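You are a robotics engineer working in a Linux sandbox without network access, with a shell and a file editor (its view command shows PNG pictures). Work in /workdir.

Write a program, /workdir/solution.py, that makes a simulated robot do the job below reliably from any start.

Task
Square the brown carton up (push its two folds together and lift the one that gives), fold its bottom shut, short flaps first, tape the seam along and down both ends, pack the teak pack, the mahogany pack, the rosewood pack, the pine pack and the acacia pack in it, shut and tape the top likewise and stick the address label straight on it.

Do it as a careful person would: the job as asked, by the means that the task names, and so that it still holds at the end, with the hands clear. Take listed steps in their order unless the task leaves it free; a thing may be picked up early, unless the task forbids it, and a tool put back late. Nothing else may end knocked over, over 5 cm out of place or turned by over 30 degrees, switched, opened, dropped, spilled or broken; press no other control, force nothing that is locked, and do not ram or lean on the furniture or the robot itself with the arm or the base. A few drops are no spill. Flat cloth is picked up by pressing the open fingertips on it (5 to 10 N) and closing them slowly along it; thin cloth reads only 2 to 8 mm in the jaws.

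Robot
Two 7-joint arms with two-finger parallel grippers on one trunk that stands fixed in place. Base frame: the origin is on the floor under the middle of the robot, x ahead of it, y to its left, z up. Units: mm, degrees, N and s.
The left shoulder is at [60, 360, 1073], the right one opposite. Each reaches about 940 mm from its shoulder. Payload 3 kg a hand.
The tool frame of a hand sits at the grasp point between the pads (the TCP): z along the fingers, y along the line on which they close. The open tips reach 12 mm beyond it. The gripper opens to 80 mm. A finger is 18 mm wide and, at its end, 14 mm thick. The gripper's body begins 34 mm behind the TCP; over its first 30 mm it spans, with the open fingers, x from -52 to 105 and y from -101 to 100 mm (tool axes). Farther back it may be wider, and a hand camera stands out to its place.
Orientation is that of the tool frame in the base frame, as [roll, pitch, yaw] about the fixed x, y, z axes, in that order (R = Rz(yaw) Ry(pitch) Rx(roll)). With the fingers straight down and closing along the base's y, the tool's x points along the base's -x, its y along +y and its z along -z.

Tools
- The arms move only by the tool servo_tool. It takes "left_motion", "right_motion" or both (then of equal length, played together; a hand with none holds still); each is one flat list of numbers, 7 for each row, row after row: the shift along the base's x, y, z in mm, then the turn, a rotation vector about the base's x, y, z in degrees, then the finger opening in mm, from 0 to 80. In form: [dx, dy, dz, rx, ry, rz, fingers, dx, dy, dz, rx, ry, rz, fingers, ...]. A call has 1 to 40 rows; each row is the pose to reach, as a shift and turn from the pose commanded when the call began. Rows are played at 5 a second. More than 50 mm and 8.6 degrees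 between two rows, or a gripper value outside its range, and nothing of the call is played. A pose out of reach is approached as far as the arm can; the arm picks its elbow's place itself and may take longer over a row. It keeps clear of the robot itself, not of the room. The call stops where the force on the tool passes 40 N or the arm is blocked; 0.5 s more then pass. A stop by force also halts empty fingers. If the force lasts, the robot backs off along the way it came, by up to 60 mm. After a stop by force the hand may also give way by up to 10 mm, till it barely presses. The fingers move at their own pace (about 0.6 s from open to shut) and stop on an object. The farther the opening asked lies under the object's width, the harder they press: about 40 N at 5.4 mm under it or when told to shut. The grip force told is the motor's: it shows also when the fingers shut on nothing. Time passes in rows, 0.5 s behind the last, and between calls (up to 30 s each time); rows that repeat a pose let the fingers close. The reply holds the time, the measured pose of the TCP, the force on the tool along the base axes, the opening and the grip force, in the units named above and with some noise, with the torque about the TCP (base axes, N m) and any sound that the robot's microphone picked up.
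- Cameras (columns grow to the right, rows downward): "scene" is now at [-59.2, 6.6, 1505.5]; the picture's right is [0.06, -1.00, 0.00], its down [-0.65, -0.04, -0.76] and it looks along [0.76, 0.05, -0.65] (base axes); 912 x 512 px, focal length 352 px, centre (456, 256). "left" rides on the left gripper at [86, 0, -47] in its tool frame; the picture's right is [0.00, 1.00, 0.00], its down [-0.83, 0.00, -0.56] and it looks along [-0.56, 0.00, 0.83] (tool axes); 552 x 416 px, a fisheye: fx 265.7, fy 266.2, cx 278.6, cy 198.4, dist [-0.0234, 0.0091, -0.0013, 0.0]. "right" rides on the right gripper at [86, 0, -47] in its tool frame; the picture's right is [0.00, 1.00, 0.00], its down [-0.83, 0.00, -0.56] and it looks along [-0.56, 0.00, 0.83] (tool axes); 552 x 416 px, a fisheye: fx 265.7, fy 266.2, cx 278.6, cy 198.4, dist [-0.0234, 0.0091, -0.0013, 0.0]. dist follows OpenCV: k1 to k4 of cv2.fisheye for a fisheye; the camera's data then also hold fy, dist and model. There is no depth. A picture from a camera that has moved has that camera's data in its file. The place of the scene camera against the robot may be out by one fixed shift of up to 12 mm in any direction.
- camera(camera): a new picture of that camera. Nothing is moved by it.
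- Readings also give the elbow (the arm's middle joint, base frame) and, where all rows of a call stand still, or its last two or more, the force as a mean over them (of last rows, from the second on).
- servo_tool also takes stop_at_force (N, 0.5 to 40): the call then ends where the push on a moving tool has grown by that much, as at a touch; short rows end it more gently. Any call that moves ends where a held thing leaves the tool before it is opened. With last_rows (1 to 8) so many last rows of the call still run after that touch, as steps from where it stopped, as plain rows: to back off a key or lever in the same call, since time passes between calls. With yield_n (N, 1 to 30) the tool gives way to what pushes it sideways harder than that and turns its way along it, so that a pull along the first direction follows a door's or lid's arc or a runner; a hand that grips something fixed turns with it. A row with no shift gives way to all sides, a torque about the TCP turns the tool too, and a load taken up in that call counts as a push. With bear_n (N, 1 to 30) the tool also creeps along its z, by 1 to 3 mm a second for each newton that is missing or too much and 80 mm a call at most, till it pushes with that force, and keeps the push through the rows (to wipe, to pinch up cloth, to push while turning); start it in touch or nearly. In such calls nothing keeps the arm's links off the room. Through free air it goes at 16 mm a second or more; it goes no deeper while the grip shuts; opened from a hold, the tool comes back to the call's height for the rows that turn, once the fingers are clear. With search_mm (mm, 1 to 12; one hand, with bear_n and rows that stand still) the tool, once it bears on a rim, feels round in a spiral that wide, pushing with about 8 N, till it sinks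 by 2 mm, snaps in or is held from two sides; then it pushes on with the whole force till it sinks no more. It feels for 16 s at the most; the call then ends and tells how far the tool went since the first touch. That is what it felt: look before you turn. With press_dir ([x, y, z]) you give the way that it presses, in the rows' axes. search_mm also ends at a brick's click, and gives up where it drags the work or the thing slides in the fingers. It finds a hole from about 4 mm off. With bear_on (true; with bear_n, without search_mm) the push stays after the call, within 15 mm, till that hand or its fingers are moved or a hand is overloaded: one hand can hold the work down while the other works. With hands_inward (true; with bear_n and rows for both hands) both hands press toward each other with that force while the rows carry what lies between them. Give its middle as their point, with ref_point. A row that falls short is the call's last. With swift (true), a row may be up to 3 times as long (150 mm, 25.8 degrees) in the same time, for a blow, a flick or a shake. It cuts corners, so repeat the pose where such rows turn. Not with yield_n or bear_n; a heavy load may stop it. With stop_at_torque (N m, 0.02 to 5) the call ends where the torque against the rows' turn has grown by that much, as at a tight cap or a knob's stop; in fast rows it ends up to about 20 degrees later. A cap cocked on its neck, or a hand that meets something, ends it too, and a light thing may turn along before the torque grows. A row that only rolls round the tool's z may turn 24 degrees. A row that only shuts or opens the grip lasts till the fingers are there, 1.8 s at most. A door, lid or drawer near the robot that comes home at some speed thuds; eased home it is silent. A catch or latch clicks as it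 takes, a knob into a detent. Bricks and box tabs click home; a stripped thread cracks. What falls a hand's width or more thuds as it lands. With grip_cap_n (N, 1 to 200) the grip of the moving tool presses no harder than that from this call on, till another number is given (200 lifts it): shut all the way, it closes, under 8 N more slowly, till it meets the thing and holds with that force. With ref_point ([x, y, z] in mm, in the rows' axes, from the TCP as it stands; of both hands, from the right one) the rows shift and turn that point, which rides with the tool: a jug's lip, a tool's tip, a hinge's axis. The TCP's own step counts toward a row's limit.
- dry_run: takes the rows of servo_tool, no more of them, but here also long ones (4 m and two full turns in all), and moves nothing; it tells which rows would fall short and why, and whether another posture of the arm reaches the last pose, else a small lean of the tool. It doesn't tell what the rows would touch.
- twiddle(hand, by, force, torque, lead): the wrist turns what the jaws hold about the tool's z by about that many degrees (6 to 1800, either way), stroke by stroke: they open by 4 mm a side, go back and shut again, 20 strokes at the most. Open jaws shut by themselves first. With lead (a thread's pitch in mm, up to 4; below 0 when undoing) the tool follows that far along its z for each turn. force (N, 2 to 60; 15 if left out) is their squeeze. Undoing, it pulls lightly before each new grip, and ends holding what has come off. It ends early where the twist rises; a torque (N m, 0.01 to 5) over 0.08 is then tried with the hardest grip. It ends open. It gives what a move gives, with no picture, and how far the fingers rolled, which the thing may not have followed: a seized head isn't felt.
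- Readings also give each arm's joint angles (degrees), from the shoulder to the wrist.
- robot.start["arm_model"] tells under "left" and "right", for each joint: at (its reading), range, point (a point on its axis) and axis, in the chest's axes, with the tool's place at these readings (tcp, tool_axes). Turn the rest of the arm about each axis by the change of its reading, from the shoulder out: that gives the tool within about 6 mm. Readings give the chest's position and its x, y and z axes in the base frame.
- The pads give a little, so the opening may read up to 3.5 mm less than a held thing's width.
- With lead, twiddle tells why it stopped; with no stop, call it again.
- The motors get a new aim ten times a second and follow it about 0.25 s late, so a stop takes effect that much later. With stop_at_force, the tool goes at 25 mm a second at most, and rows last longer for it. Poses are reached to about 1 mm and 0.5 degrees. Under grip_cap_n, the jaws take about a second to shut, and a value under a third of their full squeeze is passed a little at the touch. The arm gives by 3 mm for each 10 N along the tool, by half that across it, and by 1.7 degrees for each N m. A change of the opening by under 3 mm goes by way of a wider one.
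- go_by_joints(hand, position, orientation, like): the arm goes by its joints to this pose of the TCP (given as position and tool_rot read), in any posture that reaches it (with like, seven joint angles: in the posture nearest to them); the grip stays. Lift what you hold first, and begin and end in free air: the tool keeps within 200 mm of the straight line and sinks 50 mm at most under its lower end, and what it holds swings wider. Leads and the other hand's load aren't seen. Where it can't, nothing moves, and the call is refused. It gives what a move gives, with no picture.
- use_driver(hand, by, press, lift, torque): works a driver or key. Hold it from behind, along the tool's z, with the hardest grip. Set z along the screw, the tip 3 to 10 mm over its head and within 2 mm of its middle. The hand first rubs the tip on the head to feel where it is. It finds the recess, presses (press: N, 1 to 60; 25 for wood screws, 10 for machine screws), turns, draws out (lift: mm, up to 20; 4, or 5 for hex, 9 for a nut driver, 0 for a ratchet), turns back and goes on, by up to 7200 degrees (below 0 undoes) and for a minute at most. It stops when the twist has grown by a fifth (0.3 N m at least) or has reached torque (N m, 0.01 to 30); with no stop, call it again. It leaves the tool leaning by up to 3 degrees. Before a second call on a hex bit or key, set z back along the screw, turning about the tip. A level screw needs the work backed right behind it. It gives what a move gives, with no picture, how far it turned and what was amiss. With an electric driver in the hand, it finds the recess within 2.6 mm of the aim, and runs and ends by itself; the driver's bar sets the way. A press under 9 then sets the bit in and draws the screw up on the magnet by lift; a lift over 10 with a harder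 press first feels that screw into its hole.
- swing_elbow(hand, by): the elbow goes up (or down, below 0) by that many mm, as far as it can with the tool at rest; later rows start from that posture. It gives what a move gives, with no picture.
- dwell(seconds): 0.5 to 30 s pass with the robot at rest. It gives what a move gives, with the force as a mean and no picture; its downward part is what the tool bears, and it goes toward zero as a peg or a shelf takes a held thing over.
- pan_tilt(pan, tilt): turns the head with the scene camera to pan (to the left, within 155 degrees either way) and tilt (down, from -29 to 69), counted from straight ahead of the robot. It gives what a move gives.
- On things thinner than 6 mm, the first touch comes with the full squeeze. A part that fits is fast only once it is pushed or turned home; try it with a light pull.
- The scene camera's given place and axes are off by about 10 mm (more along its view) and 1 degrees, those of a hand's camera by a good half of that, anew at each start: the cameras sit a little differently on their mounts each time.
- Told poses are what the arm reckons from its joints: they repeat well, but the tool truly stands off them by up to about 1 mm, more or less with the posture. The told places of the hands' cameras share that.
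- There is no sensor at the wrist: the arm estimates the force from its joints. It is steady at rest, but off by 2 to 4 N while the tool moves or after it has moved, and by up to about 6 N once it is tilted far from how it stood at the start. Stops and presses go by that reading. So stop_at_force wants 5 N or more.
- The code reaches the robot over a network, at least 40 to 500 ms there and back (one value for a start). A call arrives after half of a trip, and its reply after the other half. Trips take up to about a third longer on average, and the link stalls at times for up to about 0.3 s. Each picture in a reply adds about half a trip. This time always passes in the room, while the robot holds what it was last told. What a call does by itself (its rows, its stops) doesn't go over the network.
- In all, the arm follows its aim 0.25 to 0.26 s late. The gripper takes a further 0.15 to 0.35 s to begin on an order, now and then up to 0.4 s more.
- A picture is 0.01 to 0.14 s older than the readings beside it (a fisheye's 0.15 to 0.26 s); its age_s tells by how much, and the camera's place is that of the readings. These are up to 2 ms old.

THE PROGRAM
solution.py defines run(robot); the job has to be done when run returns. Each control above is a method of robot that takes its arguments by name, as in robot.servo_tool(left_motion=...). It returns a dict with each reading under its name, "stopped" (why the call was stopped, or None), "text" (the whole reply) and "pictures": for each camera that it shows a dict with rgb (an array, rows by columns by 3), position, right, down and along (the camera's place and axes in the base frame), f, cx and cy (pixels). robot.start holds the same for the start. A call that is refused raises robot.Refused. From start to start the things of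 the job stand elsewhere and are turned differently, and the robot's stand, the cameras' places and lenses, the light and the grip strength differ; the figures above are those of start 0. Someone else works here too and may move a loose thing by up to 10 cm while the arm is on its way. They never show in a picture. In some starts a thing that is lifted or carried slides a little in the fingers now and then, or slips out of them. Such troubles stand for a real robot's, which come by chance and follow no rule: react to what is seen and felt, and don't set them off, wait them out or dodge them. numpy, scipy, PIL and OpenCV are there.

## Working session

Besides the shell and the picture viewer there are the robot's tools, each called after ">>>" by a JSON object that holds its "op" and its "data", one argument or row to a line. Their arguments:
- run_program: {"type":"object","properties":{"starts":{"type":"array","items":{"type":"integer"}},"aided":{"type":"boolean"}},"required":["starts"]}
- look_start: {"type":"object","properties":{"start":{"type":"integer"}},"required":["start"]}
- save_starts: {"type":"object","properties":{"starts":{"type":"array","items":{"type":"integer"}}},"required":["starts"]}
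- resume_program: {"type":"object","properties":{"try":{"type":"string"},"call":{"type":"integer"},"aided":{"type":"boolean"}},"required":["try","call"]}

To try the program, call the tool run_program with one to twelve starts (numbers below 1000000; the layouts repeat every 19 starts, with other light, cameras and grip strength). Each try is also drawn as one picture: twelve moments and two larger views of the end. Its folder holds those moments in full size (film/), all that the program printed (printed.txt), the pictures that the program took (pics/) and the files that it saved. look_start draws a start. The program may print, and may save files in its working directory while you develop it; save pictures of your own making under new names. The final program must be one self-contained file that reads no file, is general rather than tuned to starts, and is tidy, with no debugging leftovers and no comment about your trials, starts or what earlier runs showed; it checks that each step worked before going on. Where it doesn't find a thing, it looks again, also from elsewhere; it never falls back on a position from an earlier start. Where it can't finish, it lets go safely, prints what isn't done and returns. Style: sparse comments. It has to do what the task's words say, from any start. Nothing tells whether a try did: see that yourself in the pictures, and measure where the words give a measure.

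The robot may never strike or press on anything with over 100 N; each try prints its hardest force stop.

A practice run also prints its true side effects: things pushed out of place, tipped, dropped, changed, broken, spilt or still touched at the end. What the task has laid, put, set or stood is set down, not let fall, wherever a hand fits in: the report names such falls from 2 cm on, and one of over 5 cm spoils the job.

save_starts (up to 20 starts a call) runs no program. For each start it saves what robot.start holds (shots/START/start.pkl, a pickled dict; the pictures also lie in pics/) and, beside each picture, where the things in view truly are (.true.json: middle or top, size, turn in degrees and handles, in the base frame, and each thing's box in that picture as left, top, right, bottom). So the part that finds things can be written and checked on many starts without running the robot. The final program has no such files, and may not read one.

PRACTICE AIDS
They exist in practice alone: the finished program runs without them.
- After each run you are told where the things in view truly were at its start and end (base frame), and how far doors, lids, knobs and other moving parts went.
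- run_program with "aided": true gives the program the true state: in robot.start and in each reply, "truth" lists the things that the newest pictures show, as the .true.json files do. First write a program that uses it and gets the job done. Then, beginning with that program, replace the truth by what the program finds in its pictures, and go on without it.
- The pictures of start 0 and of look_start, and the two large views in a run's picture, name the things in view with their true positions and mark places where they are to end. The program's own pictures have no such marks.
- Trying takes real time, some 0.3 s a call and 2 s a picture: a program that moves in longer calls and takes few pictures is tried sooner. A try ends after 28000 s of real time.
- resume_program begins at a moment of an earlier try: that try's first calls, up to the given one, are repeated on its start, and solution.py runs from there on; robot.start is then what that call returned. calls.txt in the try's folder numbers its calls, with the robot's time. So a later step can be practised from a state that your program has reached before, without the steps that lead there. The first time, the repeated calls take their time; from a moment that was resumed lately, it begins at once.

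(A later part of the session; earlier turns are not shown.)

>>> {"op": "run_program", "data": {
  "starts": [399,400,402,403,404,406,407,410,411,412,413,414],
  "aided": true
}}

```text
start 399: the program ran to its end; ended at 1295 s after 828 calls; force stops 1, the hardest at 40 N; side effects: sample label is still touched; picture: runs/062_start399/film.png
truly, at the start (base frame, mm): teak pack middle [670.0, 475.0, 754.0], turned -128.0 degrees; brown carton inside top [681.0, 104.0, 828.0], turned -101.0 degrees; mahogany pack middle [655.0, 333.0, 754.0], turned -122.0 degrees; rosewood pack middle [792.0, 330.0, 754.0], turned -28.0 degrees; pine pack middle [915.0, 256.0, 754.0], turned -137.0 degrees; acacia pack middle [804.0, 466.0, 754.0], turned 158.0 degrees; address label middle [842.0, -448.0, 815.0], turned -98.0 degrees; brown carton back bottom flap middle [600.0, -54.0, 752.0], turned to 0.0 degrees (shut 90.0, open 0.0); brown carton right bottom flap middle [598.0, -89.0, 745.0], turned to -0.0 degrees (shut 90.0, open 0.0); brown carton left bottom flap middle [643.0, 147.0, 749.0], turned to 0.0 degrees (shut 90.0, open 0.0); brown carton back wall middle [693.0, -72.0, 752.0], turned to 178.0 degrees (shut 90.0, open 0.0); brown carton front bottom flap middle [632.0, 113.0, 742.0], turned to 0.0 degrees (shut 90.0, open 0.0); brown carton back top flap middle [785.0, -89.0, 752.0], turned to 0.0 degrees (shut 90.0, open 0.0); brown carton left wall middle [731.0, 130.0, 749.0], turned to 2.0 degrees (shut 90.0, open 0.0); brown carton front top flap middle [817.0, 78.0, 742.0], turned to 0.0 degrees (shut 90.0, open 0.0); brown carton left top flap middle [819.0, 113.0, 749.0], turned to 0.0 degrees (shut 90.0, open 0.0)
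truly, at the end (base frame, mm): brown carton middle [610.0, -113.0, 792.0], turned -177.0 degrees; address label middle [435.0, -426.0, 1041.0], turned 180.0 degrees
truly, parts that move: brown carton back bottom flap turns from 90 (shut) to 0 (open) degrees: 0 at the start, 0 to 90.4 on the way, 90 at the end; brown carton right bottom flap turns from 90 (shut) to 0 (open) degrees: -0 at the start, -0 to 155.5 on the way, 89.7 at the end; brown carton left bottom flap turns from 90 (shut) to 0 (open) degrees: 0 at the start, 0 to 152.8 on the way, 89.7 at the end; brown carton back wall turns from 90 (shut) to 0 (open) degrees: 178 at the start, 45.8 to 178 on the way, 90.6 at the end; brown carton front bottom flap turns from 90 (shut) to 0 (open) degrees: 0 at the start, -0.1 to 90.4 on the way, 90 at the end; brown carton back top flap turns from 90 (shut) to 0 (open) degrees: 0 at the start, -2 to 90.3 on the way, 90.2 at the end; brown carton left wall turns from 90 (shut) to 0 (open) degrees: 2 at the start, 2 to 134.2 on the way, 89.4 at the end; brown carton front top flap turns from 90 (shut) to 0 (open) degrees: 0 at the start, -0.4 to 90.4 on the way, 90.4 at the end
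t=1173 #712 label: stopped in row 5 (right hand): the force on the tool passed its limit 
t=1214 #753 label: it is nowhere to be seen
t=1252 #788 label: it is nowhere to be seen
t=1288 #823 label: it is nowhere to be seen
Stopped: it is nowhere to be seen. Not done: stick the label on; put the tape gun back

start 400: the program ran to its end; ended at 428 s after 234 calls; force stops 0; side effects: none; picture: runs/062_start400/film.png
truly, at the start (base frame, mm): teak pack middle [600.0, 557.0, 754.0], turned -100.0 degrees; brown carton inside top [616.0, 199.0, 828.0], turned -75.0 degrees; mahogany pack middle [616.0, 440.0, 754.0], turned 13.0 degrees; rosewood pack middle [752.0, 439.0, 754.0], turned -128.0 degrees; pine pack middle [943.0, 470.0, 754.0], turned -6.0 degrees; acacia pack middle [826.0, 591.0, 754.0], turned -131.0 degrees; address label middle [768.0, -362.0, 815.0], turned -61.0 degrees; brown carton back bottom flap middle [611.0, 23.0, 752.0], turned to 0.0 degrees (shut 90.0, open 0.0); brown carton front bottom flap middle [569.0, 187.0, 742.0], turned to 0.0 degrees (shut 90.0, open 0.0); brown carton left bottom flap middle [563.0, 222.0, 749.0], turned to 0.0 degrees (shut 90.0, open 0.0); brown carton back wall middle [702.0, 46.0, 752.0], turned to 178.0 degrees (shut 90.0, open 0.0); brown carton left wall middle [650.0, 245.0, 749.0], turned to 2.0 degrees (shut 90.0, open 0.0); brown carton back top flap middle [793.0, 70.0, 752.0], turned to 0.0 degrees (shut 90.0, open 0.0); brown carton front top flap middle [750.0, 234.0, 742.0], turned to 0.0 degrees (shut 90.0, open 0.0); brown carton left top flap middle [737.0, 267.0, 749.0], turned to 0.0 degrees (shut 90.0, open 0.0)
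truly, at the end (base frame, mm): brown carton middle [672.0, 150.0, 876.0], turned -175.0 degrees; teak pack middle [600.0, 557.0, 754.0], turned -100.0 degrees; brown carton inside top [680.0, 63.0, 921.0], turned -175.0 degrees; mahogany pack middle [616.0, 440.0, 754.0], turned 13.0 degrees; rosewood pack middle [752.0, 439.0, 754.0], turned -128.0 degrees; pine pack middle [943.0, 470.0, 754.0], turned -6.0 degrees; acacia pack middle [826.0, 591.0, 754.0], turned -131.0 degrees; address label middle [768.0, -362.0, 815.0], turned -61.0 degrees
truly, parts that move: brown carton back bottom flap turns from 90 (shut) to 0 (open) degrees: 0 at the start, 0 to 90.3 on the way, 90.2 at the end; brown carton front bottom flap turns from 90 (shut) to 0 (open) degrees: 0 at the start, -0.1 to 90.3 on the way, 90.3 at the end; brown carton left bottom flap turns from 90 (shut) to 0 (open) degrees: 0 at the start, 0 to 152 on the way, 90.8 at the end; brown carton back wall turns from 90 (shut) to 0 (open) degrees: 178 at the start, 45.8 to 178 on the way, 91.3 at the end; brown carton left wall turns from 90 (shut) to 0 (open) degrees: 2 at the start, 2 to 134.2 on the way, 88.7 at the end; brown carton back top flap turns from 90 (shut) to 0 (open) degrees: 0 at the start, 0 to 0.8 on the way, 0.7 at the end; brown carton front top flap turns from 90 (shut) to 0 (open) degrees: 0 at the start, 0 to 1.2 on the way, 1.2 at the end; brown carton left top flap turns from 90 (shut) to 0 (open) degrees: 0 at the start, 0 to 0 on the way, -0 at the end
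t=336 #167 tape: stopped in row 3 (right hand): the held thing left the tool; the comma
t=365 #187 tape: a pose is out of reach
t=391 #207 tape: a pose is out of reach
t=418 #227 tape: a pose is out of reach
Stopped: a pose is out of reach. Not done: tape the bottom's seam and one end; turn the carton round; tape the bottom's other end; turn the carton; lay it on its side; stand it upright; pack the teak pack; pack the mahogany pack; pack the rosewood pack; pack the pine pack; pack the acacia pack; bring the carton to the middle; fold the top's short flaps; turn the carton; fold the top's long flaps; tape the top's seam and one end; turn the carton round; tape the top's other end; stick the label on; put the tape gun back

start 402: the program ran to its end; ended at 1108 s after 702 calls; force stops 0; side effects: none; picture: runs/062_start402/film.png
truly, at the start (base frame, mm): teak pack middle [639.0, 352.0, 754.0], turned -6.0 degrees; brown carton inside top [678.0, 110.0, 828.0], turned -94.0 degrees; mahogany pack middle [659.0, 476.0, 754.0], turned -8.0 degrees; rosewood pack middle [923.0, 191.0, 754.0], turned -125.0 degrees; pine pack middle [894.0, 432.0, 754.0], turned 85.0 degrees; acacia pack middle [755.0, 384.0, 754.0], turned 93.0 degrees; address label middle [638.0, -445.0, 815.0], turned -101.0 degrees; brown carton back bottom flap middle [616.0, -55.0, 752.0], turned to 0.0 degrees (shut 90.0, open 0.0); brown carton right bottom flap middle [617.0, -91.0, 745.0], turned to -0.0 degrees (shut 90.0, open 0.0); brown carton back wall middle [710.0, -62.0, 752.0], turned to 178.0 degrees (shut 90.0, open 0.0); brown carton front bottom flap middle [629.0, 114.0, 742.0], turned to 0.0 degrees (shut 90.0, open 0.0); brown carton back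 top flap middle [803.0, -69.0, 752.0], turned to 0.0 degrees (shut 90.0, open 0.0); red tape gun middle [767.0, -266.0, 769.0], turned 7.0 degrees; brown carton left bottom flap middle [635.0, 149.0, 749.0], turned to 0.0 degrees (shut 90.0, open 0.0)
truly, at the end (base frame, mm): brown carton middle [668.0, 66.0, 792.0], turned 5.0 degrees; mahogany pack middle [614.0, 133.0, 788.0], turned 119.0 degrees; acacia pack middle [676.0, -47.0, 813.0], turned 95.0 degrees; address label middle [638.0, -445.0, 815.0], turned -101.0 degrees; label feeder middle [664.0, -451.0, 777.0], turned -101.0 degrees
truly, parts that move: brown carton back bottom flap turns from 90 (shut) to 0 (open) degrees: 0 at the start, 0 to 90.3 on the way, 90 at the end; brown carton right bottom flap turns from 90 (shut) to 0 (open) degrees: -0 at the start, -0 to 154.4 on the way, 89.7 at the end; brown carton back wall turns from 90 (shut) to 0 (open) degrees: 178 at the start, 45.7 to 178 on the way, 90.3 at the end; brown carton front bottom flap turns from 90 (shut) to 0 (open) degrees: 0 at the start, -0.1 to 90.3 on the way, 90 at the end; brown carton back top flap turns from 90 (shut) to 0 (open) degrees: 0 at the start, -1.5 to 90.3 on the way, 47.4 at the end; brown carton left bottom flap turns from 90 (shut) to 0 (open) degrees: 0 at the start, 0 to 152 on the way, 89.7 at the end; brown carton left wall turns from 90 (shut) to 0 (open) degrees: 2 at the start, 2 to 134.3 on the way, 89.7 at the end; brown carton left top flap turns from 90 (shut) to 0 (open) degrees: 0 at the start, -0.3 to 142 on the way, 87.3 at the end
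t=637 #385 pack: stopped in row 12 (left hand): the held thing left the tool; the comma
t=988 #596 tape: stopped in row 7 (right hand): the held thing left the tool; the comma
t=1026 #631 tape: it is nowhere to be seen
t=1063 #664 tape: it is nowhere to be seen
t=1100 #697 tape: it is nowhere to be seen
Stopped: it is nowhere to be seen. Not done: tape the top's seam and one end; turn the carton round; tape the top's other end; stick the label on; put the tape gun back

start 403: the program ran to its end; ended at 1311 s after 735 calls; force stops 0; side effects: none; picture: runs/062_start403/film.png
truly, at the start (base frame, mm): teak pack middle [635.0, 435.0, 754.0], turned -131.0 degrees; brown carton inside top [676.0, 36.0, 828.0], turned -106.0 degrees; mahogany pack middle [619.0, 256.0, 754.0], turned 59.0 degrees; rosewood pack middle [776.0, 222.0, 754.0], turned 5.0 degrees; pine pack middle [868.0, 345.0, 754.0], turned 70.0 degrees; acacia pack middle [741.0, 386.0, 754.0], turned 91.0 degrees; address label middle [762.0, -547.0, 815.0], turned -122.0 degrees; brown carton back bottom flap middle [581.0, -113.0, 752.0], turned to 0.0 degrees (shut 90.0, open 0.0); brown carton right bottom flap middle [575.0, -148.0, 745.0], turned to -0.0 degrees (shut 90.0, open 0.0); brown carton left bottom flap middle [643.0, 82.0, 749.0], turned to 0.0 degrees (shut 90.0, open 0.0); brown carton front bottom flap middle [629.0, 50.0, 742.0], turned to 0.0 degrees (shut 90.0, open 0.0); brown carton back wall middle [671.0, -140.0, 752.0], turned to 178.0 degrees (shut 90.0, open 0.0); brown carton left wall middle [729.0, 57.0, 749.0], turned to 2.0 degrees (shut 90.0, open 0.0)
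truly, at the end (base frame, mm): brown carton middle [693.0, -104.0, 792.0], turned -175.0 degrees; rosewood pack middle [757.0, 157.0, 754.0], turned 5.0 degrees; address label middle [690.0, -63.0, 846.0], turned -85.0 degrees
truly, parts that move: brown carton back bottom flap turns from 90 (shut) to 0 (open) degrees: 0 at the start, 0 to 90.4 on the way, 90 at the end; brown carton right bottom flap turns from 90 (shut) to 0 (open) degrees: -0 at the start, -0 to 155.9 on the way, 89.7 at the end; brown carton left bottom flap turns from 90 (shut) to 0 (open) degrees: 0 at the start, 0 to 153.5 on the way, 89.7 at the end; brown carton front bottom flap turns from 90 (shut) to 0 (open) degrees: 0 at the start, 0 to 90.4 on the way, 90 at the end; brown carton back wall turns from 90 (shut) to 0 (open) degrees: 178 at the start, 45.8 to 178 on the way, 90.7 at the end; brown carton left wall turns from 90 (shut) to 0 (open) degrees: 2 at the start, 2 to 134.2 on the way, 89.3 at the end; brown carton back top flap turns from 90 (shut) to 0 (open) degrees: 0 at the start, -2.1 to 90.3 on the way, 90.1 at the end; brown carton right top flap turns from 90 (shut) to 0 (open) degrees: -0 at the start, -0 to 142 on the way, 89.9 at the end
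t=723 #413 pack: stopped in row 6 (left hand): the held thing left the tool; the comman
The carton is packed, taped and labelled.

start 404: the program ran to its end; ended at 1293 s after 730 calls; force stops 0; side effects: none; picture: runs/062_start404/film.png
truly, at the start (base frame, mm): brown carton middle [730.0, 65.0, 742.0], turned -90.0 degrees; teak pack middle [605.0, 280.0, 754.0], turned -86.0 degrees; brown carton inside top [685.0, 65.0, 828.0], turned -90.0 degrees; mahogany pack middle [594.0, 399.0, 754.0], turned 38.0 degrees; rosewood pack middle [734.0, 265.0, 754.0], turned 15.0 degrees; pine pack middle [894.0, 352.0, 754.0], turned -127.0 degrees; acacia pack middle [697.0, 413.0, 754.0], turned -74.0 degrees; address label middle [725.0, -465.0, 815.0], turned -90.0 degrees; brown carton back bottom flap middle [636.0, -105.0, 752.0], turned to 0.0 degrees (shut 90.0, open 0.0); brown carton right bottom flap middle [640.0, -140.0, 745.0], turned to -0.0 degrees (shut 90.0, open 0.0); brown carton front bottom flap middle [636.0, 65.0, 742.0], turned to 0.0 degrees (shut 90.0, open 0.0); brown carton left bottom flap middle [640.0, 100.0, 749.0], turned to 0.0 degrees (shut 90.0, open 0.0); brown carton back wall middle [730.0, -105.0, 752.0], turned to 178.0 degrees (shut 90.0, open 0.0); brown carton left wall middle [730.0, 100.0, 749.0], turned to 2.0 degrees (shut 90.0, open 0.0); brown carton back top flap middle [824.0, -105.0, 752.0], turned to 0.0 degrees (shut 90.0, open 0.0); red tape gun middle [744.0, -313.0, 769.0], turned 5.0 degrees
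truly, at the end (base frame, mm): brown carton middle [684.0, -106.0, 792.0], turned -176.0 degrees; address label middle [680.0, -61.0, 845.0], turned 95.0 degrees
truly, parts that move: brown carton back bottom flap turns from 90 (shut) to 0 (open) degrees: 0 at the start, 0 to 90.4 on the way, 90 at the end; brown carton right bottom flap turns from 90 (shut) to 0 (open) degrees: -0 at the start, -0 to 152.9 on the way, 89.7 at the end; brown carton front bottom flap turns from 90 (shut) to 0 (open) degrees: 0 at the start, -0.2 to 90.4 on the way, 90 at the end; brown carton left bottom flap turns from 90 (shut) to 0 (open) degrees: 0 at the start, 0 to 154.9 on the way, 89.7 at the end; brown carton back wall turns from 90 (shut) to 0 (open) degrees: 178 at the start, 46 to 178 on the way, 90.6 at the end; brown carton left wall turns from 90 (shut) to 0 (open) degrees: 2 at the start, 2 to 134 on the way, 89.4 at the end; brown carton back top flap turns from 90 (shut) to 0 (open) degrees: 0 at the start, -1.7 to 90.3 on the way, 90.1 at the end; brown carton right wall turns from 90 (shut) to 0 (open) degrees: 2 at the start, 2 to 91.4 on the way, 89.4 at the end
The carton is packed, taped and labelled.

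start 406: the program ran to its end; ended at 1348 s after 799 calls; force stops 0; side effects: none; picture: runs/062_start406/film.png
truly, at the start (base frame, mm): brown carton middle [670.0, 198.0, 742.0], turned -69.0 degrees; teak pack middle [601.0, 392.0, 754.0], turned 168.0 degrees; brown carton inside top [628.0, 182.0, 828.0], turned -69.0 degrees; mahogany pack middle [785.0, 446.0, 754.0], turned -104.0 degrees; rosewood pack middle [922.0, 576.0, 754.0], turned 91.0 degrees; pine pack middle [898.0, 431.0, 754.0], turned 161.0 degrees; acacia pack middle [760.0, 574.0, 754.0], turned -173.0 degrees; address label middle [803.0, -354.0, 815.0], turned -91.0 degrees; brown carton back bottom flap middle [642.0, 6.0, 752.0], turned to 0.0 degrees (shut 90.0, open 0.0); brown carton right bottom flap middle [658.0, -26.0, 745.0], turned to -0.0 degrees (shut 90.0, open 0.0); brown carton front bottom flap middle [582.0, 165.0, 742.0], turned to 0.0 degrees (shut 90.0, open 0.0); brown carton left bottom flap middle [574.0, 199.0, 749.0], turned to 0.0 degrees (shut 90.0, open 0.0)
truly, at the end (base frame, mm): brown carton middle [688.0, -25.0, 792.0], turned -176.0 degrees; address label middle [655.0, 15.0, 845.0], turned -85.0 degrees
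truly, parts that move: brown carton back bottom flap turns from 90 (shut) to 0 (open) degrees: 0 at the start, 0 to 90.4 on the way, 90 at the end; brown carton right bottom flap turns from 90 (shut) to 0 (open) degrees: -0 at the start, -0 to 154.1 on the way, 89.7 at the end; brown carton front bottom flap turns from 90 (shut) to 0 (open) degrees: 0 at the start, -0.5 to 90.4 on the way, 90 at the end; brown carton left bottom flap turns from 90 (shut) to 0 (open) degrees: 0 at the start, 0 to 153.8 on the way, 89.7 at the end; brown carton back wall turns from 90 (shut) to 0 (open) degrees: 178 at the start, 45.3 to 178 on the way, 90.6 at the end; brown carton left top flap turns from 90 (shut) to 0 (open) degrees: 0 at the start, -0.1 to 142 on the way, 89.9 at the end; brown carton left wall turns from 90 (shut) to 0 (open) degrees: 2 at the start, 2 to 134.7 on the way, 89.4 at the end; brown carton front top flap turns from 90 (shut) to 0 (open) degrees: 0 at the start, -0.5 to 90.3 on the way, 90.1 at the end
t=864 #521 pack: the acacia pack isn't between the fingers
The carton is packed, taped and labelled.

start 407: the program ran to its end; ended at 1396 s after 776 calls; force stops 0; side effects: none; picture: runs/062_start407/film.png
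truly, at the start (base frame, mm): teak pack middle [782.0, 499.0, 754.0], turned -179.0 degrees; brown carton inside top [630.0, 90.0, 828.0], turned -89.0 degrees; mahogany pack middle [911.0, 298.0, 754.0], turned 170.0 degrees; rosewood pack middle [922.0, 152.0, 754.0], turned -118.0 degrees; pine pack middle [615.0, 455.0, 754.0], turned 81.0 degrees; acacia pack middle [727.0, 353.0, 754.0], turned 146.0 degrees; address label middle [691.0, -468.0, 815.0], turned -64.0 degrees; brown carton back bottom flap middle [584.0, -81.0, 752.0], turned to 0.0 degrees (shut 90.0, open 0.0); brown carton right bottom flap middle [589.0, -116.0, 745.0], turned to -0.0 degrees (shut 90.0, open 0.0); brown carton front bottom flap middle [581.0, 89.0, 742.0], turned to 0.0 degrees (shut 90.0, open 0.0); brown carton back wall middle [678.0, -79.0, 752.0], turned to 178.0 degrees (shut 90.0, open 0.0); brown carton left bottom flap middle [584.0, 124.0, 749.0], turned to 0.0 degrees (shut 90.0, open 0.0); brown carton left wall middle [674.0, 126.0, 749.0], turned to 2.0 degrees (shut 90.0, open 0.0); brown carton back top flap middle [772.0, -78.0, 752.0], turned to 0.0 degrees (shut 90.0, open 0.0); brown carton front top flap middle [769.0, 92.0, 742.0], turned to 0.0 degrees (shut 90.0, open 0.0); brown carton left top flap middle [764.0, 127.0, 749.0], turned to 0.0 degrees (shut 90.0, open 0.0)
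truly, at the end (base frame, mm): brown carton middle [683.0, -107.0, 792.0], turned -175.0 degrees; address label middle [678.0, -62.0, 845.0], turned 95.0 degrees; label feeder middle [715.0, -456.0, 777.0], turned -64.0 degrees
truly, parts that move: brown carton back bottom flap turns from 90 (shut) to 0 (open) degrees: 0 at the start, 0 to 90.3 on the way, 90 at the end; brown carton right bottom flap turns from 90 (shut) to 0 (open) degrees: -0 at the start, -0 to 151.4 on the way, 89.7 at the end; brown carton front bottom flap turns from 90 (shut) to 0 (open) degrees: 0 at the start, -0.5 to 90.3 on the way, 90 at the end; brown carton back wall turns from 90 (shut) to 0 (open) degrees: 178 at the start, 45.9 to 178 on the way, 90.8 at the end; brown carton left bottom flap turns from 90 (shut) to 0 (open) degrees: 0 at the start, 0 to 153.3 on the way, 89.7 at the end; brown carton left wall turns from 90 (shut) to 0 (open) degrees: 2 at the start, 2 to 134.1 on the way, 89.2 at the end; brown carton back top flap turns from 90 (shut) to 0 (open) degrees: 0 at the start, -1.5 to 90.3 on the way, 90.1 at the end; brown carton front top flap turns from 90 (shut) to 0 (open) degrees: 0 at the start, -0.4 to 90.3 on the way, 90.1 at the end
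The carton is packed, taped and labelled.

start 410: the program ran to its end; ended at 1384 s after 812 calls; force stops 0; side effects: none; picture: runs/062_start410/film.png
truly, at the start (base frame, mm): teak pack middle [910.0, 169.0, 754.0], turned -152.0 degrees; brown carton inside top [677.0, -80.0, 828.0], turned -110.0 degrees; mahogany pack middle [682.0, 279.0, 754.0], turned -151.0 degrees; rosewood pack middle [745.0, 131.0, 754.0], turned 154.0 degrees; pine pack middle [914.0, -123.0, 754.0], turned -96.0 degrees; acacia pack middle [879.0, 298.0, 754.0], turned -28.0 degrees; address label middle [661.0, -645.0, 815.0], turned -74.0 degrees; brown carton back bottom flap middle [572.0, -223.0, 752.0], turned to 0.0 degrees (shut 90.0, open 0.0); brown carton back wall middle [660.0, -255.0, 752.0], turned to 178.0 degrees (shut 90.0, open 0.0); brown carton right bottom flap middle [563.0, -257.0, 745.0], turned to -0.0 degrees (shut 90.0, open 0.0); brown carton back top flap middle [748.0, -288.0, 752.0], turned to 0.0 degrees (shut 90.0, open 0.0); red tape gun middle [749.0, -463.0, 769.0], turned 2.0 degrees; brown carton front bottom flap middle [631.0, -63.0, 742.0], turned to 0.0 degrees (shut 90.0, open 0.0); brown carton left bottom flap middle [647.0, -32.0, 749.0], turned to 0.0 degrees (shut 90.0, open 0.0); brown carton left wall middle [731.0, -63.0, 749.0], turned to 2.0 degrees (shut 90.0, open 0.0); brown carton front top flap middle [807.0, -128.0, 742.0], turned to 0.0 degrees (shut 90.0, open 0.0)
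truly, at the end (base frame, mm): brown carton middle [685.0, -106.0, 792.0], turned -176.0 degrees; address label middle [679.0, -63.0, 845.0], turned 95.0 degrees; label feeder middle [686.0, -638.0, 777.0], turned -74.0 degrees; face veneer middle [607.0, 704.0, 759.0], turned -91.0 degrees
truly, parts that move: brown carton back bottom flap turns from 90 (shut) to 0 (open) degrees: 0 at the start, 0 to 90.3 on the way, 90 at the end; brown carton back wall turns from 90 (shut) to 0 (open) degrees: 178 at the start, 45.4 to 178 on the way, 91.1 at the end; brown carton right bottom flap turns from 90 (shut) to 0 (open) degrees: -0 at the start, -0 to 154.7 on the way, 89.7 at the end; brown carton back top flap turns from 90 (shut) to 0 (open) degrees: 0 at the start, -1.6 to 90.3 on the way, 90.1 at the end; brown carton front bottom flap turns from 90 (shut) to 0 (open) degrees: 0 at the start, -0.2 to 90.3 on the way, 90 at the end; brown carton left bottom flap turns from 90 (shut) to 0 (open) degrees: 0 at the start, 0 to 151.8 on the way, 89.7 at the end; brown carton left wall turns from 90 (shut) to 0 (open) degrees: 2 at the start, 2 to 134.6 on the way, 88.9 at the end; brown carton front top flap turns from 90 (shut) to 0 (open) degrees: 0 at the start, -0.6 to 90.3 on the way, 90.1 at the end
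The carton is packed, taped and labelled.

start 411: the program ran to its end; ended at 1409 s after 758 calls; force stops 0; side effects: none; picture: runs/062_start411/film.png
truly, at the start (base frame, mm): brown carton middle [679.0, 92.0, 742.0], turned -92.0 degrees; teak pack middle [598.0, 352.0, 754.0], turned 39.0 degrees; brown carton inside top [634.0, 93.0, 828.0], turned -92.0 degrees; mahogany pack middle [794.0, 278.0, 754.0], turned -109.0 degrees; rosewood pack middle [913.0, 333.0, 754.0], turned 4.0 degrees; pine pack middle [878.0, 498.0, 754.0], turned 132.0 degrees; acacia pack middle [626.0, 533.0, 754.0], turned -96.0 degrees; address label middle [746.0, -459.0, 815.0], turned -83.0 degrees; brown carton back bottom flap middle [580.0, -75.0, 752.0], turned to 0.0 degrees (shut 90.0, open 0.0); brown carton right bottom flap middle [583.0, -111.0, 745.0], turned to -0.0 degrees (shut 90.0, open 0.0); brown carton back wall middle [674.0, -78.0, 752.0], turned to 178.0 degrees (shut 90.0, open 0.0); brown carton front bottom flap middle [585.0, 94.0, 742.0], turned to 0.0 degrees (shut 90.0, open 0.0); brown carton left bottom flap middle [590.0, 129.0, 749.0], turned to 0.0 degrees (shut 90.0, open 0.0); brown carton back top flap middle [768.0, -81.0, 752.0], turned to 0.0 degrees (shut 90.0, open 0.0); brown carton left wall middle [680.0, 127.0, 749.0], turned to 2.0 degrees (shut 90.0, open 0.0)
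truly, at the end (base frame, mm): brown carton middle [682.0, -107.0, 792.0], turned -176.0 degrees; address label middle [676.0, -64.0, 845.0], turned 94.0 degrees
truly, parts that move: brown carton back bottom flap turns from 90 (shut) to 0 (open) degrees: 0 at the start, 0 to 90.3 on the way, 90 at the end; brown carton right bottom flap turns from 90 (shut) to 0 (open) degrees: -0 at the start, -0 to 152.2 on the way, 89.7 at the end; brown carton back wall turns from 90 (shut) to 0 (open) degrees: 178 at the start, 46.1 to 178 on the way, 90.7 at the end; brown carton front bottom flap turns from 90 (shut) to 0 (open) degrees: 0 at the start, 0 to 90.4 on the way, 90 at the end; brown carton left bottom flap turns from 90 (shut) to 0 (open) degrees: 0 at the start, 0 to 153.7 on the way, 89.7 at the end; brown carton back top flap turns from 90 (shut) to 0 (open) degrees: 0 at the start, -1.7 to 90.3 on the way, 90.1 at the end; brown carton left wall turns from 90 (shut) to 0 (open) degrees: 2 at the start, 2 to 133.9 on the way, 89.3 at the end; brown carton left top flap turns from 90 (shut) to 0 (open) degrees: 0 at the start, -0.2 to 142 on the way, 89.9 at the end
The carton is packed, taped and labelled.

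start 412: the program ran to its end; ended at 1348 s after 788 calls; force stops 0; side effects: none; picture: runs/062_start412/film.png
truly, at the start (base frame, mm): teak pack middle [592.0, 481.0, 754.0], turned 45.0 degrees; brown carton inside top [685.0, 215.0, 828.0], turned -90.0 degrees; mahogany pack middle [929.0, 425.0, 754.0], turned -86.0 degrees; rosewood pack middle [718.0, 420.0, 754.0], turned 122.0 degrees; pine pack middle [942.0, 312.0, 754.0], turned -87.0 degrees; acacia pack middle [678.0, 602.0, 754.0], turned -125.0 degrees; address label middle [725.0, -315.0, 815.0], turned -90.0 degrees; brown carton right bottom flap middle [640.0, 10.0, 745.0], turned to -0.0 degrees (shut 90.0, open 0.0); brown carton back bottom flap middle [636.0, 45.0, 752.0], turned to 0.0 degrees (shut 90.0, open 0.0); brown carton back wall middle [730.0, 45.0, 752.0], turned to 178.0 degrees (shut 90.0, open 0.0); red tape gun middle [744.0, -163.0, 769.0], turned 5.0 degrees; brown carton back top flap middle [824.0, 45.0, 752.0], turned to 0.0 degrees (shut 90.0, open 0.0); brown carton front bottom flap middle [636.0, 215.0, 742.0], turned to 0.0 degrees (shut 90.0, open 0.0); label feeder middle [751.0, -315.0, 777.0], turned -90.0 degrees; brown carton left bottom flap middle [640.0, 250.0, 749.0], turned to 0.0 degrees (shut 90.0, open 0.0); brown carton left wall middle [730.0, 250.0, 749.0], turned to 2.0 degrees (shut 90.0, open 0.0)
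truly, at the end (base frame, mm): brown carton middle [686.0, -15.0, 792.0], turned -176.0 degrees; address label middle [647.0, 24.0, 845.0], turned -85.0 degrees
truly, parts that move: brown carton right bottom flap turns from 90 (shut) to 0 (open) degrees: -0 at the start, -0 to 155.8 on the way, 89.7 at the end; brown carton back bottom flap turns from 90 (shut) to 0 (open) degrees: 0 at the start, 0 to 90.4 on the way, 90 at the end; brown carton back wall turns from 90 (shut) to 0 (open) degrees: 178 at the start, 46.2 to 178 on the way, 90.9 at the end; brown carton back top flap turns from 90 (shut) to 0 (open) degrees: 0 at the start, -1.5 to 90.3 on the way, 90.1 at the end; brown carton front bottom flap turns from 90 (shut) to 0 (open) degrees: 0 at the start, 0 to 90.4 on the way, 90 at the end; brown carton left bottom flap turns from 90 (shut) to 0 (open) degrees: 0 at the start, 0 to 153.4 on the way, 89.7 at the end; brown carton left wall turns from 90 (shut) to 0 (open) degrees: 2 at the start, 2 to 133.8 on the way, 89.1 at the end; brown carton left top flap turns from 90 (shut) to 0 (open) degrees: 0 at the start, -0.2 to 142 on the way, 89.8 at the end
The carton is packed, taped and labelled.

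start 413: the program ran to its end; ended at 1455 s after 826 calls; force stops 1, the hardest at 40 N; side effects: none; picture: runs/062_start413/film.png
truly, at the start (base frame, mm): brown carton middle [677.0, -6.0, 742.0], turned -92.0 degrees; teak pack middle [602.0, 220.0, 754.0], turned -108.0 degrees; brown carton inside top [632.0, -4.0, 828.0], turned -92.0 degrees; mahogany pack middle [740.0, 256.0, 754.0], turned -113.0 degrees; rosewood pack middle [925.0, 171.0, 754.0], turned 72.0 degrees; pine pack middle [873.0, 297.0, 754.0], turned -81.0 degrees; acacia pack middle [746.0, 436.0, 754.0], turned 116.0 degrees; address label middle [694.0, -554.0, 815.0], turned -109.0 degrees; brown carton back wall middle [672.0, -175.0, 752.0], turned to 178.0 degrees (shut 90.0, open 0.0); brown carton back bottom flap middle [578.0, -172.0, 752.0], turned to 0.0 degrees (shut 90.0, open 0.0); brown carton right bottom flap middle [581.0, -208.0, 745.0], turned to -0.0 degrees (shut 90.0, open 0.0); brown carton back top flap middle [766.0, -178.0, 752.0], turned to 0.0 degrees (shut 90.0, open 0.0); brown carton front bottom flap middle [583.0, -3.0, 742.0], turned to 0.0 degrees (shut 90.0, open 0.0); brown carton left wall middle [678.0, 30.0, 749.0], turned to 2.0 degrees (shut 90.0, open 0.0); brown carton left bottom flap middle [588.0, 32.0, 749.0], turned to 0.0 degrees (shut 90.0, open 0.0); brown carton front top flap middle [771.0, -8.0, 742.0], turned to 0.0 degrees (shut 90.0, open 0.0)
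truly, at the end (base frame, mm): brown carton middle [685.0, -105.0, 792.0], turned -176.0 degrees; address label middle [681.0, -66.0, 845.0], turned -86.0 degrees; label feeder middle [718.0, -563.0, 777.0], turned -109.0 degrees
truly, parts that move: brown carton back wall turns from 90 (shut) to 0 (open) degrees: 178 at the start, 45.3 to 178 on the way, 90.5 at the end; brown carton back bottom flap turns from 90 (shut) to 0 (open) degrees: 0 at the start, 0 to 90.3 on the way, 90 at the end; brown carton right bottom flap turns from 90 (shut) to 0 (open) degrees: -0 at the start, -0 to 152.5 on the way, 89.7 at the end; brown carton back top flap turns from 90 (shut) to 0 (open) degrees: 0 at the start, -1.7 to 90.3 on the way, 90.1 at the end; brown carton front bottom flap turns from 90 (shut) to 0 (open) degrees: 0 at the start, -0.2 to 90.3 on the way, 90 at the end; brown carton left wall turns from 90 (shut) to 0 (open) degrees: 2 at the start, 2 to 134.7 on the way, 89.5 at the end; brown carton left bottom flap turns from 90 (shut) to 0 (open) degrees: 0 at the start, 0 to 151.2 on the way, 89.7 at the end; brown carton front top flap turns from 90 (shut) to 0 (open) degrees: 0 at the start, -0.4 to 90.3 on the way, 90.1 at the end
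t=1213 #695 tape: stopped in row 1 (right hand): the held thing left the tool; the comma
t=1243 #717 tape: stopped in row 2 (right hand): the force on the tool passed its limit 
The carton is packed, taped and labelled.

start 414: the program ran to its end; ended at 1366 s after 732 calls; force stops 0; side effects: none; picture: runs/062_start414/film.png
truly, at the start (base frame, mm): brown carton middle [667.0, 157.0, 742.0], turned -83.0 degrees; teak pack middle [632.0, 587.0, 754.0], turned -43.0 degrees; brown carton inside top [623.0, 152.0, 828.0], turned -83.0 degrees; mahogany pack middle [608.0, 383.0, 754.0], turned 141.0 degrees; rosewood pack middle [722.0, 421.0, 754.0], turned 78.0 degrees; pine pack middle [825.0, 380.0, 754.0], turned -109.0 degrees; acacia pack middle [893.0, 241.0, 754.0], turned -54.0 degrees; address label middle [661.0, -381.0, 815.0], turned -128.0 degrees; brown carton back wall middle [688.0, -11.0, 752.0], turned to 178.0 degrees (shut 90.0, open 0.0); brown carton back bottom flap middle [595.0, -23.0, 752.0], turned to 0.0 degrees (shut 90.0, open 0.0); brown carton right bottom flap middle [603.0, -57.0, 745.0], turned to -0.0 degrees (shut 90.0, open 0.0); brown carton back top flap middle [781.0, 0.0, 752.0], turned to 0.0 degrees (shut 90.0, open 0.0); brown carton front bottom flap middle [574.0, 146.0, 742.0], turned to 0.0 degrees (shut 90.0, open 0.0); brown carton left wall middle [663.0, 192.0, 749.0], turned to 2.0 degrees (shut 90.0, open 0.0); brown carton front top flap middle [760.0, 169.0, 742.0], turned to 0.0 degrees (shut 90.0, open 0.0); brown carton left bottom flap middle [574.0, 181.0, 749.0], turned to 0.0 degrees (shut 90.0, open 0.0)
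truly, at the end (base frame, mm): brown carton middle [687.0, -107.0, 792.0], turned -176.0 degrees; address label middle [684.0, -62.0, 845.0], turned -86.0 degrees; label feeder middle [682.0, -396.0, 777.0], turned -128.0 degrees
truly, parts that move: brown carton back wall turns from 90 (shut) to 0 (open) degrees: 178 at the start, 45.6 to 178 on the way, 90.6 at the end; brown carton back bottom flap turns from 90 (shut) to 0 (open) degrees: 0 at the start, 0 to 90.3 on the way, 90 at the end; brown carton right bottom flap turns from 90 (shut) to 0 (open) degrees: -0 at the start, -0 to 157.8 on the way, 89.7 at the end; brown carton back top flap turns from 90 (shut) to 0 (open) degrees: 0 at the start, -2.1 to 90.3 on the way, 90.1 at the end; brown carton front bottom flap turns from 90 (shut) to 0 (open) degrees: 0 at the start, 0 to 90.3 on the way, 90 at the end; brown carton left wall turns from 90 (shut) to 0 (open) degrees: 2 at the start, 2 to 134.4 on the way, 89.4 at the end; brown carton front top flap turns from 90 (shut) to 0 (open) degrees: 0 at the start, -0.4 to 90.3 on the way, 90.1 at the end; brown carton left bottom flap turns from 90 (shut) to 0 (open) degrees: 0 at the start, 0 to 150.7 on the way, 89.7 at the end
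The carton is packed, taped and labelled.
```

```bash
cd /workdir; ls runs | tail -20; wc -l dev/p1.py dev/p2.py dev/p3.py solution.py
```

```text
061_start309
061_start311
061_start312
061_start315
061_start316
061_start318
061_start319
061_start320
062_start399
062_start400
062_start402
062_start403
062_start404
062_start406
062_start407
062_start410
062_start411
062_start412
062_start413
062_start414
   215 dev/p1.py
   225 dev/p2.py
   782 dev/p3.py
  1299 solution.py
  2521 total
```

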